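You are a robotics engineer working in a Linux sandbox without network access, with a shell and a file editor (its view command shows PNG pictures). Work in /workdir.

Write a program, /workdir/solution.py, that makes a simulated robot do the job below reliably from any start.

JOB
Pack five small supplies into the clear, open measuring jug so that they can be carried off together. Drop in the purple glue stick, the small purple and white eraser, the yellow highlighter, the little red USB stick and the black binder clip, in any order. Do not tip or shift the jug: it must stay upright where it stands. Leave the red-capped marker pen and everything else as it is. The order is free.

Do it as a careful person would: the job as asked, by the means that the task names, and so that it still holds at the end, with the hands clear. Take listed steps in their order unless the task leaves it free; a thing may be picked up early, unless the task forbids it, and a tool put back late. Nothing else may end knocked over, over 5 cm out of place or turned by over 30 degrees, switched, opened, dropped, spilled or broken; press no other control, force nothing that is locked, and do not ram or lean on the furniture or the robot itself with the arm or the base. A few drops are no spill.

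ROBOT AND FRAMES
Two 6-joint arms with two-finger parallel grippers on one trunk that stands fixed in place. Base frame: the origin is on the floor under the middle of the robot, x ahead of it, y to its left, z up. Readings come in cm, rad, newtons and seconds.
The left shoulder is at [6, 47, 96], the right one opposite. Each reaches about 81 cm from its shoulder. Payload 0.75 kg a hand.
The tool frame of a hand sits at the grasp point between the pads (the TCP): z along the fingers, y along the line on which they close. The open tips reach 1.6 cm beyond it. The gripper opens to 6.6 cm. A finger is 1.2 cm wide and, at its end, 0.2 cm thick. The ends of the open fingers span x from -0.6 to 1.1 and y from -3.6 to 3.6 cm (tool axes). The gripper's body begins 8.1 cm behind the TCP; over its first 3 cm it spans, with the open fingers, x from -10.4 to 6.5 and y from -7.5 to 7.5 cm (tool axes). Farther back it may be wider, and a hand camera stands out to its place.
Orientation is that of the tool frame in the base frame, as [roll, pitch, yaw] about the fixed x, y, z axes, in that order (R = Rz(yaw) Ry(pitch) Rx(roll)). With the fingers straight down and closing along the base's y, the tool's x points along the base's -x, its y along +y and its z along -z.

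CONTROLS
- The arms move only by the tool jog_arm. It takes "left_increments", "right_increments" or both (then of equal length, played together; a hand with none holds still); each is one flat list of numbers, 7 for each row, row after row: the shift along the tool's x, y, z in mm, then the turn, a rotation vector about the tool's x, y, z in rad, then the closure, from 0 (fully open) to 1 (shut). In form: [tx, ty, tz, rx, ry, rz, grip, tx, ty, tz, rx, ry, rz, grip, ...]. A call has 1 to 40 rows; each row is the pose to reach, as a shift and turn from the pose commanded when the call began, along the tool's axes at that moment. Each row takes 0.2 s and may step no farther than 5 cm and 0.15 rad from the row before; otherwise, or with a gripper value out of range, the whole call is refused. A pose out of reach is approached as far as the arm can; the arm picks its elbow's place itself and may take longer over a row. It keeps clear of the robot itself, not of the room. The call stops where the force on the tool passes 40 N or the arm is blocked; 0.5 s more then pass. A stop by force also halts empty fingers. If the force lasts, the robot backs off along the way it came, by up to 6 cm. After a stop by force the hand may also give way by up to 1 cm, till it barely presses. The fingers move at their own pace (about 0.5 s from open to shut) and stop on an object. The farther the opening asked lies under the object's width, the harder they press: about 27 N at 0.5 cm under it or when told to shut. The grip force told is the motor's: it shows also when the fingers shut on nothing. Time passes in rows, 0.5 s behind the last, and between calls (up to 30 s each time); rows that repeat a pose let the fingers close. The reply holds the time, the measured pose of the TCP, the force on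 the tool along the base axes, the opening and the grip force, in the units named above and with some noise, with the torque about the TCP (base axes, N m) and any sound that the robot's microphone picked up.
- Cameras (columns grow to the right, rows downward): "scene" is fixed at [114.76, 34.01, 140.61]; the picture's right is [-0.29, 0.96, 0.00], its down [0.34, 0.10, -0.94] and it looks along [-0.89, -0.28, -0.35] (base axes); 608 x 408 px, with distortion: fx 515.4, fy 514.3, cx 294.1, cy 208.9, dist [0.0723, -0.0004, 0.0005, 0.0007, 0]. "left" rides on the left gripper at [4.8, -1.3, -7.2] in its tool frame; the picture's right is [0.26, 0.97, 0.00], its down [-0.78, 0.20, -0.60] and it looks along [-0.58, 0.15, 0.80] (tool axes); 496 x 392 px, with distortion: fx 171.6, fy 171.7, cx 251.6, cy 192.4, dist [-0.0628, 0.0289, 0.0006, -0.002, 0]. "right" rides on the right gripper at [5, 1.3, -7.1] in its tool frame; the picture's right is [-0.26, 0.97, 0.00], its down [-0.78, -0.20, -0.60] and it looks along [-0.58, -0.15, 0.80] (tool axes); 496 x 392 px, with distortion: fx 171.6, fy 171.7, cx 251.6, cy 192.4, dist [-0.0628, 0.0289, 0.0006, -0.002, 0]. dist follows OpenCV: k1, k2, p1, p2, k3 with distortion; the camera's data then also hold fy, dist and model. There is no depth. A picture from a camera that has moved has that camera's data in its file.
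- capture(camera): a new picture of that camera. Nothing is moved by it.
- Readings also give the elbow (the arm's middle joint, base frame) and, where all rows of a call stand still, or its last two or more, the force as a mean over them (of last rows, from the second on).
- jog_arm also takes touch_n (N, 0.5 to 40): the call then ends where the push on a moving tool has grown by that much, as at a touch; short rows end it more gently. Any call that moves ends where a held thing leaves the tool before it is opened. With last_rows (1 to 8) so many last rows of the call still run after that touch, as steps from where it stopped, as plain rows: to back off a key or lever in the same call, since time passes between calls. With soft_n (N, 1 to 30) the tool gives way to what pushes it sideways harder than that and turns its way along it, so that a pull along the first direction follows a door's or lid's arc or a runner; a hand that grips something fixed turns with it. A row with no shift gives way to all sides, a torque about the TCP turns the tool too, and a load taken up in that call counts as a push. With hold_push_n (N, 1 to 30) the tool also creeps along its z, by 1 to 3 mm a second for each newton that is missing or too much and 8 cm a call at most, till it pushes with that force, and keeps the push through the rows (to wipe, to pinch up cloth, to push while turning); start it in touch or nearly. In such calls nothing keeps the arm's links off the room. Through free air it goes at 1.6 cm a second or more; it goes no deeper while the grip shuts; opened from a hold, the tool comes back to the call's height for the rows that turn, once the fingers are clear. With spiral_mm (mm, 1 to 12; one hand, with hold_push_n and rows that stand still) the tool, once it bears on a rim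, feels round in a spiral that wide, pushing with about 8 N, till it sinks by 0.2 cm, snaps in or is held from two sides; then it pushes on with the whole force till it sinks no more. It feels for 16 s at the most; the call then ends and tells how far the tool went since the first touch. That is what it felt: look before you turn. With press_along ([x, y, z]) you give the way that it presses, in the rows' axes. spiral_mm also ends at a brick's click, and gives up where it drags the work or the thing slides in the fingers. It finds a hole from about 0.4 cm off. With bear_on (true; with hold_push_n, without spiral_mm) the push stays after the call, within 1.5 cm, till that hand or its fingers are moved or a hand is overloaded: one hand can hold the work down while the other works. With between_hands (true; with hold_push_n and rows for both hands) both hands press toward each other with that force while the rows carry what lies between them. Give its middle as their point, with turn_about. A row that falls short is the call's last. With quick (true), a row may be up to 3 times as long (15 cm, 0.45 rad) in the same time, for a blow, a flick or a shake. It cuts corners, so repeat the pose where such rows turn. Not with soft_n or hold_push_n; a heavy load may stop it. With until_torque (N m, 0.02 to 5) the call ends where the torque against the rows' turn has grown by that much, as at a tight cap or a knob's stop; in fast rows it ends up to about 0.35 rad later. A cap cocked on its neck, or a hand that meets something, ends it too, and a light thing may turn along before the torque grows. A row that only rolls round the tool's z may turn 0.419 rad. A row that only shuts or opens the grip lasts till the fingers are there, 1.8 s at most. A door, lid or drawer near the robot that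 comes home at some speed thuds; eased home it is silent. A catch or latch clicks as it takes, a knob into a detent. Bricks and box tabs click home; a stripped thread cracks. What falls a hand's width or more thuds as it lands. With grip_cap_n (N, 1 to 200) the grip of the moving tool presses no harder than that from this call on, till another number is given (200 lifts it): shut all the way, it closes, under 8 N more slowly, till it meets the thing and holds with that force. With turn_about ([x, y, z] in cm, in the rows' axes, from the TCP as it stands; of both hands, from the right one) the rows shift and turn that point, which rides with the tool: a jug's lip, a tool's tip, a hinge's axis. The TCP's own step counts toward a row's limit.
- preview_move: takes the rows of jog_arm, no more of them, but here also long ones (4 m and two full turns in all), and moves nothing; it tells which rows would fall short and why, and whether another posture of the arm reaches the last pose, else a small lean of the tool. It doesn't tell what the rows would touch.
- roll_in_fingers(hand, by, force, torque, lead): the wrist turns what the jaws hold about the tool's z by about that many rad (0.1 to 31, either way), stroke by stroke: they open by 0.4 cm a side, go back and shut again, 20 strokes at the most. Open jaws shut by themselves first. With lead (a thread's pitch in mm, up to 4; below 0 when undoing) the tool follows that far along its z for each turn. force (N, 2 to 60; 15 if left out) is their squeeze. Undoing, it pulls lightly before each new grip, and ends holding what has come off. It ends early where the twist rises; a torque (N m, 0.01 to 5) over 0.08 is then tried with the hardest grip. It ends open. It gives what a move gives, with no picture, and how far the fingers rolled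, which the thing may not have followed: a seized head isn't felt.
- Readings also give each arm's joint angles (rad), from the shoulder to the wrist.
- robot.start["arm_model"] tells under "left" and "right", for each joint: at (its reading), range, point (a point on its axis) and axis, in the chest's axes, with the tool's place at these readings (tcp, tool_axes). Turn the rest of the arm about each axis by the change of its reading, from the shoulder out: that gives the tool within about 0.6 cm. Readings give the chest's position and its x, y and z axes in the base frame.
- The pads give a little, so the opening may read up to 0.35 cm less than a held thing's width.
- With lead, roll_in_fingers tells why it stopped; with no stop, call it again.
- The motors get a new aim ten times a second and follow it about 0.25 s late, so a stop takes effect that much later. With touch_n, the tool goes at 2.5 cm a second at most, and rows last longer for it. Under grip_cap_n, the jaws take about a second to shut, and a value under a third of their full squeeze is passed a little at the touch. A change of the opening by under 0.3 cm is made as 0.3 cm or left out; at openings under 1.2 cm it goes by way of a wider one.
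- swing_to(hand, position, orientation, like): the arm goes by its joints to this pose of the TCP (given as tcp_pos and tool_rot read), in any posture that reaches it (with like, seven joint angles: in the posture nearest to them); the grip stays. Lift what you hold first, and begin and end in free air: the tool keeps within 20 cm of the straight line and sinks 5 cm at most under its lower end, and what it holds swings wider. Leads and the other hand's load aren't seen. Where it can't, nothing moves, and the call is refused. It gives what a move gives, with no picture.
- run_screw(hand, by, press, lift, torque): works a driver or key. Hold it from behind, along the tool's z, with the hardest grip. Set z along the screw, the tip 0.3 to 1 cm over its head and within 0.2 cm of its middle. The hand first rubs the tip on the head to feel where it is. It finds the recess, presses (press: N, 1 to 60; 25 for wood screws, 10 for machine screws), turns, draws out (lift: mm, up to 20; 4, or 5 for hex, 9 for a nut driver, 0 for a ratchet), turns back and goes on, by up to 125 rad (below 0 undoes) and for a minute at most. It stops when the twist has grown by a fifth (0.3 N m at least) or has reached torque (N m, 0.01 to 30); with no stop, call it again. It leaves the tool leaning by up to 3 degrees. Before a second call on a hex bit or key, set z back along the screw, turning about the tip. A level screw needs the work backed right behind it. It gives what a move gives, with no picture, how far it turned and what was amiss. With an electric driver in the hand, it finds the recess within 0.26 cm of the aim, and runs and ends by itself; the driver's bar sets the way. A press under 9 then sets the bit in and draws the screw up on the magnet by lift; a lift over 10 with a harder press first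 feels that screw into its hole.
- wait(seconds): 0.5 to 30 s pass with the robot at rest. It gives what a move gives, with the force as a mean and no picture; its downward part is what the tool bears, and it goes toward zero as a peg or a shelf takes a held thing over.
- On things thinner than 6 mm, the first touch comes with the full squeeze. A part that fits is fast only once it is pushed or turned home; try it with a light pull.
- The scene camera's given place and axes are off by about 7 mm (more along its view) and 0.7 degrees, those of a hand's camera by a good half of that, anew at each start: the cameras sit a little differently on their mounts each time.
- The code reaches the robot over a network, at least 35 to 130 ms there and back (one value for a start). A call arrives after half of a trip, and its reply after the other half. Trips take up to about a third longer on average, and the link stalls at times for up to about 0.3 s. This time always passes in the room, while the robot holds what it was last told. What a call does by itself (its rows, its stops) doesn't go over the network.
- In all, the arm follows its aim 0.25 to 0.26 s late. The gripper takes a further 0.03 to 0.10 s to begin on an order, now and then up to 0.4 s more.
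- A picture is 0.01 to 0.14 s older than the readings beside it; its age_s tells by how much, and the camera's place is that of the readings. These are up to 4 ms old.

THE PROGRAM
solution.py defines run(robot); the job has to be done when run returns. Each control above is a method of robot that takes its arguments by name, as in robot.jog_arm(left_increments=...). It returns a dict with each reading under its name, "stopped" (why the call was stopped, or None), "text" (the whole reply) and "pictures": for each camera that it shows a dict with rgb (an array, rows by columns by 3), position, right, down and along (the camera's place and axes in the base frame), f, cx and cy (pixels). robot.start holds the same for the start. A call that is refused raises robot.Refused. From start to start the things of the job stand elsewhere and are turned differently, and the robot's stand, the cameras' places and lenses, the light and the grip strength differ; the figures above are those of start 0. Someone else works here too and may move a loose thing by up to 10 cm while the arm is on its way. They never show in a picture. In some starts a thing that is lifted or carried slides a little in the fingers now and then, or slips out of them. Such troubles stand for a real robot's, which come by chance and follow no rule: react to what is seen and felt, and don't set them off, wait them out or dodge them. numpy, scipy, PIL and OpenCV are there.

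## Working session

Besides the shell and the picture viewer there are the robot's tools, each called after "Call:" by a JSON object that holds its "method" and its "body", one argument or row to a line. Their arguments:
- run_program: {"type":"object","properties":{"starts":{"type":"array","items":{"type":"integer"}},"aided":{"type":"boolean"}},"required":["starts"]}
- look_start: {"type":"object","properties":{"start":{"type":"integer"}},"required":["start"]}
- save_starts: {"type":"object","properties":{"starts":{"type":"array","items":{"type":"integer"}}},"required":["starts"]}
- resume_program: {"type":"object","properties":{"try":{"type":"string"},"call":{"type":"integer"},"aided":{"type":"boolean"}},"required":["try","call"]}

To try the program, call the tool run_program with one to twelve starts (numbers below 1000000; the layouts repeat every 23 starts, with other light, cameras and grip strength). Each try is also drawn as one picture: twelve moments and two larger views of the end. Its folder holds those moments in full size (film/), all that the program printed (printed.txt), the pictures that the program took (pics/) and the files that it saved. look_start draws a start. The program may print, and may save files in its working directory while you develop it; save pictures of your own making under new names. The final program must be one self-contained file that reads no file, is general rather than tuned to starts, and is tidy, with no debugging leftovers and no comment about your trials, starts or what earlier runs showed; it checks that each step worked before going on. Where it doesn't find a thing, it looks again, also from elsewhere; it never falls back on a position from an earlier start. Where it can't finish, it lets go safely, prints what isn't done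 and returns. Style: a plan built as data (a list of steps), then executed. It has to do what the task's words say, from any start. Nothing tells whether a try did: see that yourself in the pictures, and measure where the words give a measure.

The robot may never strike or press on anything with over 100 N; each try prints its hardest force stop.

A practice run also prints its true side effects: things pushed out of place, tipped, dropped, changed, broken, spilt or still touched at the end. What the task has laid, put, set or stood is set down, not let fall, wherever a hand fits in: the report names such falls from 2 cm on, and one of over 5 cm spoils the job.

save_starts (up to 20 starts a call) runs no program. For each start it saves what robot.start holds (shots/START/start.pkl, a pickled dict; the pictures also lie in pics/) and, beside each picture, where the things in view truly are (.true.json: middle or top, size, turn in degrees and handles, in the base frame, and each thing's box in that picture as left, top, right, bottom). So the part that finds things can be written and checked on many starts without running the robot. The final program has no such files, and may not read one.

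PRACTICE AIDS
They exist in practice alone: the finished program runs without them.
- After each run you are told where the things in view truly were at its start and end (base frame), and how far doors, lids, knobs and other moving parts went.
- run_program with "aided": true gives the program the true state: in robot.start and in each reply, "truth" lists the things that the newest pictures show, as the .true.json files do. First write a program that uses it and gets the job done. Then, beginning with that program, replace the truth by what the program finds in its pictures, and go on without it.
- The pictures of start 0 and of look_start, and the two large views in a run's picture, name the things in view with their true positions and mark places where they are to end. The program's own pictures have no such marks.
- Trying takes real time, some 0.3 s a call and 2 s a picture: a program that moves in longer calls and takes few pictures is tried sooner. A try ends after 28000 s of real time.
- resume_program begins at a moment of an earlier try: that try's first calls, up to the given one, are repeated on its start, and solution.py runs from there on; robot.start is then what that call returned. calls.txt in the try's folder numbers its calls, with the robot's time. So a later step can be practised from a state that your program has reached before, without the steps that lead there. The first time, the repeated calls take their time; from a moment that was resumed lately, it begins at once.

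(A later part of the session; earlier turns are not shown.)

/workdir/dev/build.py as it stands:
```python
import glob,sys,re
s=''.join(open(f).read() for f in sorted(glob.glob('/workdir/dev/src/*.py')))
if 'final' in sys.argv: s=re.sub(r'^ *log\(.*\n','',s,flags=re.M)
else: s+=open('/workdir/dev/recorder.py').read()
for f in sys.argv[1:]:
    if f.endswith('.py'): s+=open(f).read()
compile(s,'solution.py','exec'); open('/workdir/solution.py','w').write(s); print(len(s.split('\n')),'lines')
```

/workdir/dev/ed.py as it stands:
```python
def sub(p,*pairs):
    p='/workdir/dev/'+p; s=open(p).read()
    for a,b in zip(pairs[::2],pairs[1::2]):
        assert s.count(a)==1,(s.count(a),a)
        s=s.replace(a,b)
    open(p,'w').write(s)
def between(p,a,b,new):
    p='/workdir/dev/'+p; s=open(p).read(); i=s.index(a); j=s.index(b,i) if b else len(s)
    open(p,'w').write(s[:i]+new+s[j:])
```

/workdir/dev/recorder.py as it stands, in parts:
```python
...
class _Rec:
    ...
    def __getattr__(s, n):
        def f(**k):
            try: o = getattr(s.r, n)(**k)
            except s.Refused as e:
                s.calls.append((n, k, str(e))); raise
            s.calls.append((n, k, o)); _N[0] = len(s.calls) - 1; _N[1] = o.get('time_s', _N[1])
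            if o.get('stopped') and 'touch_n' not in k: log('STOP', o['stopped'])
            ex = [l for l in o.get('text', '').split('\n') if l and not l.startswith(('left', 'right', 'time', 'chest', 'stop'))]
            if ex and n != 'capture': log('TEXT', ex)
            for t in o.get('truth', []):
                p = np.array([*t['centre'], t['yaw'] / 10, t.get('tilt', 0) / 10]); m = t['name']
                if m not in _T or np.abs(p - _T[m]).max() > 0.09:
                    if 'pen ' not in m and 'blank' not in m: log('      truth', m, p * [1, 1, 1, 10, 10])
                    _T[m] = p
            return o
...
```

Call:
{"method": "run_program", "body": {
  "starts": [0],
  "aided": true
}}

```text
start 0: the program ran to its end; ended at 4 s after 4 calls; force stops 0; side effects: none; picture: runs/007_start0/film.png
truly, at the start (base frame, cm): glue stick middle [52.4, 4.6, 89.8], turned -77.0 degrees; measuring jug middle [37.0, 2.2, 92.2], turned 82.0 degrees; eraser middle [35.3, 15.9, 85.6], turned -24.0 degrees; highlighter middle [49.6, -26.7, 85.8], turned 139.0 degrees; usb stick middle [33.3, -14.5, 85.4], turned -41.0 degrees; binder clip middle [39.0, -35.0, 85.8], turned 177.0 degrees; marker pen middle [44.0, 27.0, 85.9], turned 0.0 degrees
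truly, at the end (base frame, cm): glue stick middle [52.4, 4.6, 89.8], turned -77.0 degrees; measuring jug middle [37.0, 2.2, 92.2], turned 82.0 degrees; eraser middle [35.3, 15.9, 85.6], turned -24.0 degrees; highlighter middle [49.6, -26.7, 85.8], turned 139.0 degrees; usb stick middle [33.3, -14.5, 85.4], turned -41.0 degrees; binder clip middle [39.0, -35.0, 85.8], turned 177.0 degrees; marker pen middle [44.0, 27.0, 85.9], turned 0.0 degrees; pen case lid middle [61.8, 11.0, 86.9], turned to -0.0 degrees (shut 0.0, open 100.0); index card middle [63.0, 30.0, 85.1], turned -86.0 degrees
truly, parts that move: pen case lid turns from 0 (shut) to 100 (open) degrees: -0 at the start, -0 to -0 on the way, -0 at the end
elf.follow(poses, step):
       ~~~~~~~~~~~^^^^^^^^^^^^^
  File "solution.py", line 350, in follow
    if self.jog(np.hstack([10 * (positions - position) @ rotation, turns]), **options):
       ~~~~~~~~^^^^^^^^^^^^^^^^^^^^^^^^^^^^^^^^^^^^^^^^^^^^^^^^^^^^^^^^^^^^^^^^^^^^^^^
  File "solution.py", line 340, in jog
    self.reading = self.robot.jog_arm(**{self.side + "_increments": rows.ravel().tolist()}, **options)
                   ~~~~~~~~~~~~~~~~~~^^^^^^^^^^^^^^^^^^^^^^^^^^^^^^^^^^^^^^^^^^^^^^^^^^^^^^^^^^^^^^^^^
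  File "solution.py", line 1204, in f
    p = np.array([*t['centre'], t['yaw'] / 10, t.get('tilt', 0) / 10]); m = t['name']
                                ~^^^^^^^
KeyError: 'yaw'

calls [4, 4.1] cpu 0
```

```bash
cd /workdir; cut -c1-170 runs/007_start0/log.txt | grep -v fused
```

```text
  1   0.0       truth glue stick [ 52.4   4.6  89.8 -77.    0. ]
  1   0.0       truth measuring jug [37.   2.2 92.2 82.   0. ]
  1   0.0       truth eraser [ 35.3  15.9  85.6 -24.    0. ]
  1   0.0       truth highlighter [ 49.6 -26.7  85.8 139.    0. ]
  1   0.0       truth usb stick [ 33.3 -14.5  85.4 -41.    0. ]
  1   0.0       truth binder clip [ 39.  -35.   85.8 177.    0. ]
  1   0.0       truth marker pen [44.  27.  85.9  0.   0. ]
  2   1.7       truth index card [ 63.   30.   85.1 -86.    0. ]
  2   1.7       truth ink pad [ 66.   48.   85.8 -90.    0. ]
  4   4.1 Traceback (most recent call last):
  File "solution.py", line 1213, in run
    try: _run(r)
         ~~~~^^^
  File "solution.py", line 1165, in run
    step.action(*step.arguments)
    ~~~~~~~~~~~^^^^^^^^^^^^^^^^^
  File "solution.py", line 980, in look_around
    self.travel(arm, self.station(arm, *lookout))
    ~~~~~~~~~~~^^^^^^^^^^^^^^^^^^^^^^^^^^^^^^^^^^
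  File "solution.py", line 939, in travel
    arm.move(arm.within_reach(paced([arm.pose, goal], 2.0)), tolerance=3.0)
    ~~~~~~~~^^^^^^^^^^^^^^^^^^^^^^^^^^^^^^^^^^^^^^^^^^^^^^^^^^^^^^^^^^^^^^^
  File "solution.py", line 359, in move
    if self.follow(poses, step):
       ~~~~~~~~~~~^^^^^^^^^^^^^
  File "solution.py", line 350, in follow
    if self.jog(np.hstack([10 * (positions - position) @ rotation, turns]), **options):
       ~~~~~~~~^^^^^^^^^^^^^^^^^^^^^^^^^^^^^^^^^^^^^^^^^^^^^^^^^^^^^^^^^^^^^^^^^^^^^^^
  File "solution.py", line 340, in jog
    self.reading = self.robot.jog_arm(**{self.side + "_increments": rows.ravel().tolist()}, **options)
                   ~~~~~~~~~~~~~~~~~~^^^^^^^^^^^^^^^^^^^^^^^^^^^^^^^^^^^^^^^^^^^^^^^^^^^^^^^^^^^^^^^^^
  File "solution.py", line 1204, in f
    p = np.array([*t['centre'], t['yaw'] / 10, t.get('tilt', 0) / 10]); m = t['name']
                                ~^^^^^^^
KeyError: 'yaw'
```

```bash
cd /workdir/dev; python - <<'E'
from ed import *
sub('recorder.py',"            for t in o.get('truth', []):\n","            for t in o.get('truth', []):\n                if t['name'] not in ('glue stick','measuring jug','eraser','highlighter','usb stick','binder clip','marker pen'): continue\n","t['yaw'] / 10","t.get('yaw', 0) / 10")
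E
python build.py
```

```text
1219 lines
```

Call:
{"method": "run_program", "body": {
  "starts": [0],
  "aided": true
}}

```text
start 0: the program ran to its end; ended at 245 s after 159 calls; force stops 0; side effects: none; picture: runs/008_start0/film.png
truly, at the start (base frame, cm): glue stick middle [52.4, 4.6, 89.8], turned -77.0 degrees; measuring jug middle [37.0, 2.2, 92.2], turned 82.0 degrees; eraser middle [35.3, 15.9, 85.6], turned -24.0 degrees; highlighter middle [49.6, -26.7, 85.8], turned 139.0 degrees; usb stick middle [33.3, -14.5, 85.4], turned -41.0 degrees; binder clip middle [39.0, -35.0, 85.8], turned 177.0 degrees; marker pen middle [44.0, 27.0, 85.9], turned 0.0 degrees
truly, at the end (base frame, cm): glue stick middle [36.5, -0.8, 91.3], turned -62.0 degrees; measuring jug middle [37.0, 2.2, 92.2], turned 82.0 degrees; highlighter middle [37.6, 0.5, 90.1], turned 56.0 degrees; usb stick middle [34.5, 3.1, 88.4], turned -141.0 degrees; marker pen middle [44.0, 27.0, 85.9], turned 0.0 degrees
truly, parts that move: pen case lid turns from 0 (shut) to 100 (open) degrees: -0 at the start, -0 to -0 on the way, -0 at the end; pen case lid turns from 0 (shut) to 100 (open) degrees: -0 at the start, -0 to -0 on the way, -0 at the end; pen case lid turns from 0 (shut) to 100 (open) degrees: -0 at the start, -0 to -0 on the way, -0 at the end; pen button slides from 0 (shut) to 5 (open) mm: -0 at the start, -0 to -0 on the way, -0 at the end; top drawer unit drawer slides from 0 (shut) to 455 (open) mm: 0 at the start, 0 to 0 on the way, 0 at the end
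close_in: the USB stick is not where it was
packed ['highlighter', 'glue stick', 'eraser', 'USB stick', 'binder clip']
calls [159, 245.3] cpu 8
```

```bash
cd /workdir; cut -c1-170 runs/008_start0/log.txt | grep -v fused
```

```text
  1   0.0       truth glue stick [ 52.4   4.6  89.8 -77.    0. ]
  1   0.0       truth measuring jug [37.   2.2 92.2 82.   0. ]
  1   0.0       truth eraser [ 35.3  15.9  85.6 -24.    0. ]
  1   0.0       truth highlighter [ 49.6 -26.7  85.8 139.    0. ]
  1   0.0       truth usb stick [ 33.3 -14.5  85.4 -41.    0. ]
  1   0.0       truth binder clip [ 39.  -35.   85.8 177.    0. ]
  1   0.0       truth marker pen [44.  27.  85.9  0.   0. ]
 22  30.2 jug [36.68  0.1 ] 0.61 [36.68  0.1 ] 0.61
 24  32.1 jug [36.28  0.2 ] 0.53 [36.28  0.2 ] 0.53
 27  38.8 jug [36.28  0.4 ] 0.59 [36.28  0.4 ] 0.59
 29  40.7 jug [36.38  0.6 ] 0.60 [36.38  0.6 ] 0.60
 29  40.7     saw glu0(52.5,4.3)3.10 USB5(32.6,-14.0)2.68 hig4(49.1,-26.2)2.03 mar6(48.6,26.7)1.78 era2(34.5,15.8)1.75 bin7(38.7,-33.2)1.34
 29  40.7 bench [29.48 57.67] handles [78. 84.] ['glue stick', 'USB stick', 'highlighter', 'marker pen', 'eraser', 'binder clip']
 29  40.7 highlighter right [ 47.15 -24.59  86.51] [-19.12 -23.12 140.41] 4.40
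 33  48.8     saw hig4(48.6,-26.4)0.51 USB5(32.3,-14.3)0.25 bin7(38.5,-32.9)0.04
 33  48.8   aim [ 48.56 -26.41] [-0.52 -0.23] -0.76
 35  51.0     saw hig4(48.7,-26.6)0.50 USB5(32.2,-14.2)0.13
 35  51.0   aim [ 48.67 -26.55] [ 0.11 -0.14] -0.64
 37  56.5   touch -0.32 [-4.0, -1.3, -0.7] True
 38  57.9   touch -0.32 [-1.7, -0.8, 0.5] True
 40  60.1       truth highlighter [ 49.6 -26.7  85.9 139.    1. ]
 40  60.1   grip [-0.1   0.09 -0.3 ] [-0.04  0.07  0.26] 1.57
 41  61.8       truth highlighter [ 49.4 -27.   90.6 139.    4. ]
 42  66.0       truth highlighter [ 37.5  -8.6 108.6 101.   58. ]
 43  66.0 jug [35.98  1.2 ] 0.30 [35.98  1.2 ] 0.30
 44  68.7       truth highlighter [ 37.    1.8 108.1  58.   69. ]
 45  70.2       truth highlighter [ 37.2   2.2 103.8  58.   68. ]
 46  71.0       truth highlighter [ 37.    1.8 103.4  58.   67. ]
 47  72.0       truth highlighter [ 37.    1.7 104.4  58.   68. ]
 48  74.5       truth highlighter [37.2  1.6 97.7 58.  70. ]
 49  75.5       truth highlighter [37.   1.7 97.  58.  70. ]
 50  76.5       truth highlighter [36.9  1.5 95.7 58.  68. ]
 50  76.5   drop [37.35  1.99 99.79] [ 29.49 -18.86  57.4 ] 1.03 [-0.05 -0.09 -0.35] 1.57
 51  78.6       truth highlighter [37.   0.9 90.  50.  44. ]
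 54  83.3 jug [36.18  0.2 ] 0.50 [36.18  0.2 ] 0.50
 54  83.3     saw 
 54  83.3 glue stick left [52.6   4.05 92.85] [-28.18 -10.3  -69.93] 5.20
 58  92.7     saw glu0(52.3,4.3)0.62 bin7(54.2,0.0)0.07
 58  92.7   aim [52.28  4.25] [-0.21 -0.09] 14.45
 60  95.2     saw glu0(52.1,4.3)0.67 bin7(39.0,-5.8)0.04
 60  95.2   aim [52.12  4.31] [-0.16  0.06] -10.99
 65 101.7       truth glue stick [ 52.6   4.6  89.9 -77.    0. ]
 65 101.7   grip [ 0.03 -0.15 -0.15] [-0.03 -0.42  0.07] 2.33
 66 103.3       truth glue stick [ 52.6   4.4  93.  -77.    2. ]
 67 104.3       truth glue stick [ 52.8   4.3  96.4 -77.    5. ]
 68 107.6       truth glue stick [  37.8    8.8  108.4 -104.     6. ]
 69 107.6       truth glue stick [  37.7    8.8  108.4 -104.     6. ]
 69 107.6 jug [36.08 -0.3 ] 0.35 [36.08 -0.3 ] 0.35
 70 110.1       truth glue stick [ 36.2   1.  109.  -65.    1. ]
 71 110.9       truth glue stick [ 37.    0.  107.5 -64.    0. ]
 72 112.1       truth glue stick [ 37.1   0.3 105.6 -64.    4. ]
 73 114.2       truth glue stick [ 36.9   0.6  97.9 -64.    6. ]
 74 115.0       truth glue stick [ 36.9   0.5  97.6 -64.    6. ]
 75 116.0       truth glue stick [ 37.    0.5  98.  -64.    6. ]
 75 116.0   drop [ 36.97  -0.42 101.74] [-20.93 -13.67 -56.86] 1.30 [ 0.02 -0.06 -0.69] 2.31
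 76 117.5       truth glue stick [ 36.5  -0.7  91.3 -58.   56. ]
 76 117.5       truth highlighter [37.6  0.5 90.1 56.  46. ]
 79 121.4 jug [36.58 -0.  ] 0.51 [36.58 -0.  ] 0.51
 79 121.4     saw USB5(32.6,-15.0)0.12
 79 121.4 eraser left [35.13 15.58 86.76] [ -8.02 -18.32 -23.63] 5.00
 82 125.2     saw era2(34.9,15.6)0.49
 82 125.2   aim [34.95 15.59] [ 0.4  -0.24] 0.63
 85 128.5     saw era2(34.7,15.5)0.68
 85 128.5   aim [34.74 15.49] [-0.21 -0.1 ] -1.26
 87 132.8   touch 0.29 [-0.4, 0.8, -3.1] True
 88 133.9   touch 0.36 [2.2, -1.5, 0.7] True
 90 136.2       truth eraser [ 35.5  16.2  85.6 -25.    0. ]
 90 136.2   grip [-0.3   0.33  0.32] [0.55 0.53 0.02] 2.09
 91 139.0       truth eraser [ 35.2  16.2 100.4 -24.    1. ]
 92 142.9       truth eraser [ 37.1   5.9 107.5 -97.    5. ]
 93 142.9       truth eraser [ 37.1   5.9 107.5 -97.    6. ]
 93 142.9 jug [36.68  0.6 ] 0.40 [36.68  0.6 ] 0.40
 94 145.3       truth eraser [ 36.5   1.4 104.1 -57.    2. ]
 95 146.3       truth eraser [ 36.5   1.1 102.9 -57.    3. ]
 96 147.8       truth eraser [ 36.4   1.3  98.8 -57.    5. ]
 96 147.8   drop [ 36.09   0.95 100.38] [-12.56  -8.21 -56.83] 1.69 [-0.01 -0.11 -0.21] 2.09
 97 149.3       truth glue stick [ 36.5  -0.7  91.3 -60.   55. ]
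 97 149.3       truth eraser [ 36.8   1.8  86.   95.  180. ]
101 153.4 jug [36.58 -0.1 ] 0.49 [36.58 -0.1 ] 0.49
101 153.4     saw USB5(32.7,-15.0)0.08
101 153.4 USB stick right [ 32.95 -14.85  86.59] [ 12.63  15.5  -39.18] 4.70
106 163.0     saw USB5(32.6,-13.9)0.57 bin7(39.0,-33.2)0.14
106 163.0   aim [ 32.55 -13.87] [0.36 0.36] -1.21
107 165.4       truth usb stick [ 34.2 -20.5  85.4 -40.    0. ]
108 166.3       truth usb stick [ 34.5 -22.4  85.4 -40.    0. ]
109 166.3     saw bin7(39.7,-33.0)0.05 USB5(34.0,-21.9)0.08
109 166.3 PRINT close_in: the USB stick is not where it was
115 175.9     saw USB5(33.7,-21.9)0.59 bin7(38.6,-33.0)0.14
115 175.9 USB stick right [ 33.73 -21.91  86.6 ] [  0.    -0.   139.61] 4.70
118 181.5     saw USB5(33.5,-21.7)0.59
118 181.5   aim [ 33.51 -21.71] [-0.18  0.17] -0.96
121 184.6     saw USB5(33.6,-21.7)0.67
121 184.6   aim [ 33.62 -21.67] [0.11 0.04] 0.41
123 189.3   touch 0.14 [0.9, 0.7, 0.2] True
124 190.4   touch 0.14 [-0.9, -0.8, -1.8] True
126 192.7       truth usb stick [ 34.3 -22.6  85.5 -40.    0. ]
126 192.7   grip [-0.22 -0.12  0.17] [-0.46  0.67  0.05] 1.69
127 194.3       truth usb stick [ 34.1 -22.8  90.6 -40.    2. ]
128 198.6       truth usb stick [ 37.4  -6.7 106.5 -81.   25. ]
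129 198.6       truth usb stick [ 37.4  -6.7 106.5 -82.   25. ]
129 198.6 jug [36.78  0.1 ] 0.46 [36.78  0.1 ] 0.46
130 201.1       truth usb stick [  36.5    1.1  104.1 -122.    24. ]
131 202.1       truth usb stick [  36.6    1.   102.7 -122.    22. ]
132 203.8       truth usb stick [  36.8    0.8   98.3 -122.    20. ]
132 203.8   drop [36.73  1.04 99.91] [ 16.85 -10.78  57.4 ] 1.61 [0.19 0.12 0.14] 1.69
133 205.2       truth glue stick [ 36.5  -0.7  91.3 -61.   55. ]
133 205.2       truth eraser [ 36.8   1.9  86.   94.  180. ]
133 205.2       truth usb stick [  34.4    3.1   88.5 -140.    49. ]
137 209.9 jug [36.48 -0.  ] 0.46 [36.48 -0.  ] 0.46
137 209.9     saw 
137 209.9 binder clip right [ 38.99 -32.91  86.6 ] [ 0.   -0.   85.18] 6.00
140 214.9     saw bin7(38.8,-33.2)0.73
140 214.9   aim [ 38.83 -33.22] [-0.14 -0.06] 2.48
143 218.2     saw bin7(38.9,-33.3)0.71
143 218.2   aim [ 38.91 -33.3 ] [ 0.08 -0.08] -4.21
145 222.9   touch 0.08 [-0.2, -0.2, -1.8] True
146 224.3   touch 0.08 [3.7, 0.2, 1.4] True
148 226.5       truth binder clip [ 38.6 -34.9  85.9 174.    0. ]
148 226.5   grip [-0.24 -0.17  0.08] [-0.62  0.78 -0.47] 3.09
149 228.2       truth binder clip [ 38.4 -35.   91.  174.    1. ]
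150 231.4       truth binder clip [  37.3   -6.3  106.2 -172.    24. ]
151 231.4       truth binder clip [  37.3   -6.3  106.1 -172.    24. ]
151 231.4 jug [36.38  0.3 ] 0.43 [36.38  0.3 ] 0.43
152 234.0       truth binder clip [ 36.8   1.3 104.5 148.   29. ]
153 235.0       truth binder clip [ 36.9   1.5 102.7 147.   29. ]
154 236.7       truth binder clip [ 36.7   1.4  97.8 148.   28. ]
154 236.7   drop [ 37.21   1.9  100.69] [ 25.29 -16.14  57.45] 1.72 [ 0.01  0.11 -0.64] 3.09
155 237.9       truth glue stick [ 36.5  -0.8  91.3 -62.   54. ]
155 237.9       truth eraser [ 36.8   1.8  86.   94.  180. ]
155 237.9       truth usb stick [  34.5    3.1   88.4 -141.    43. ]
155 237.9       truth binder clip [  38.3    2.5   88.  -111.   115. ]
158 241.2 jug [36.48 -0.  ] 0.46 [36.48 -0.  ] 0.46
158 241.2     saw 
159 245.3 PRINT packed ['highlighter', 'glue stick', 'eraser', 'USB stick', 'binder clip']
```

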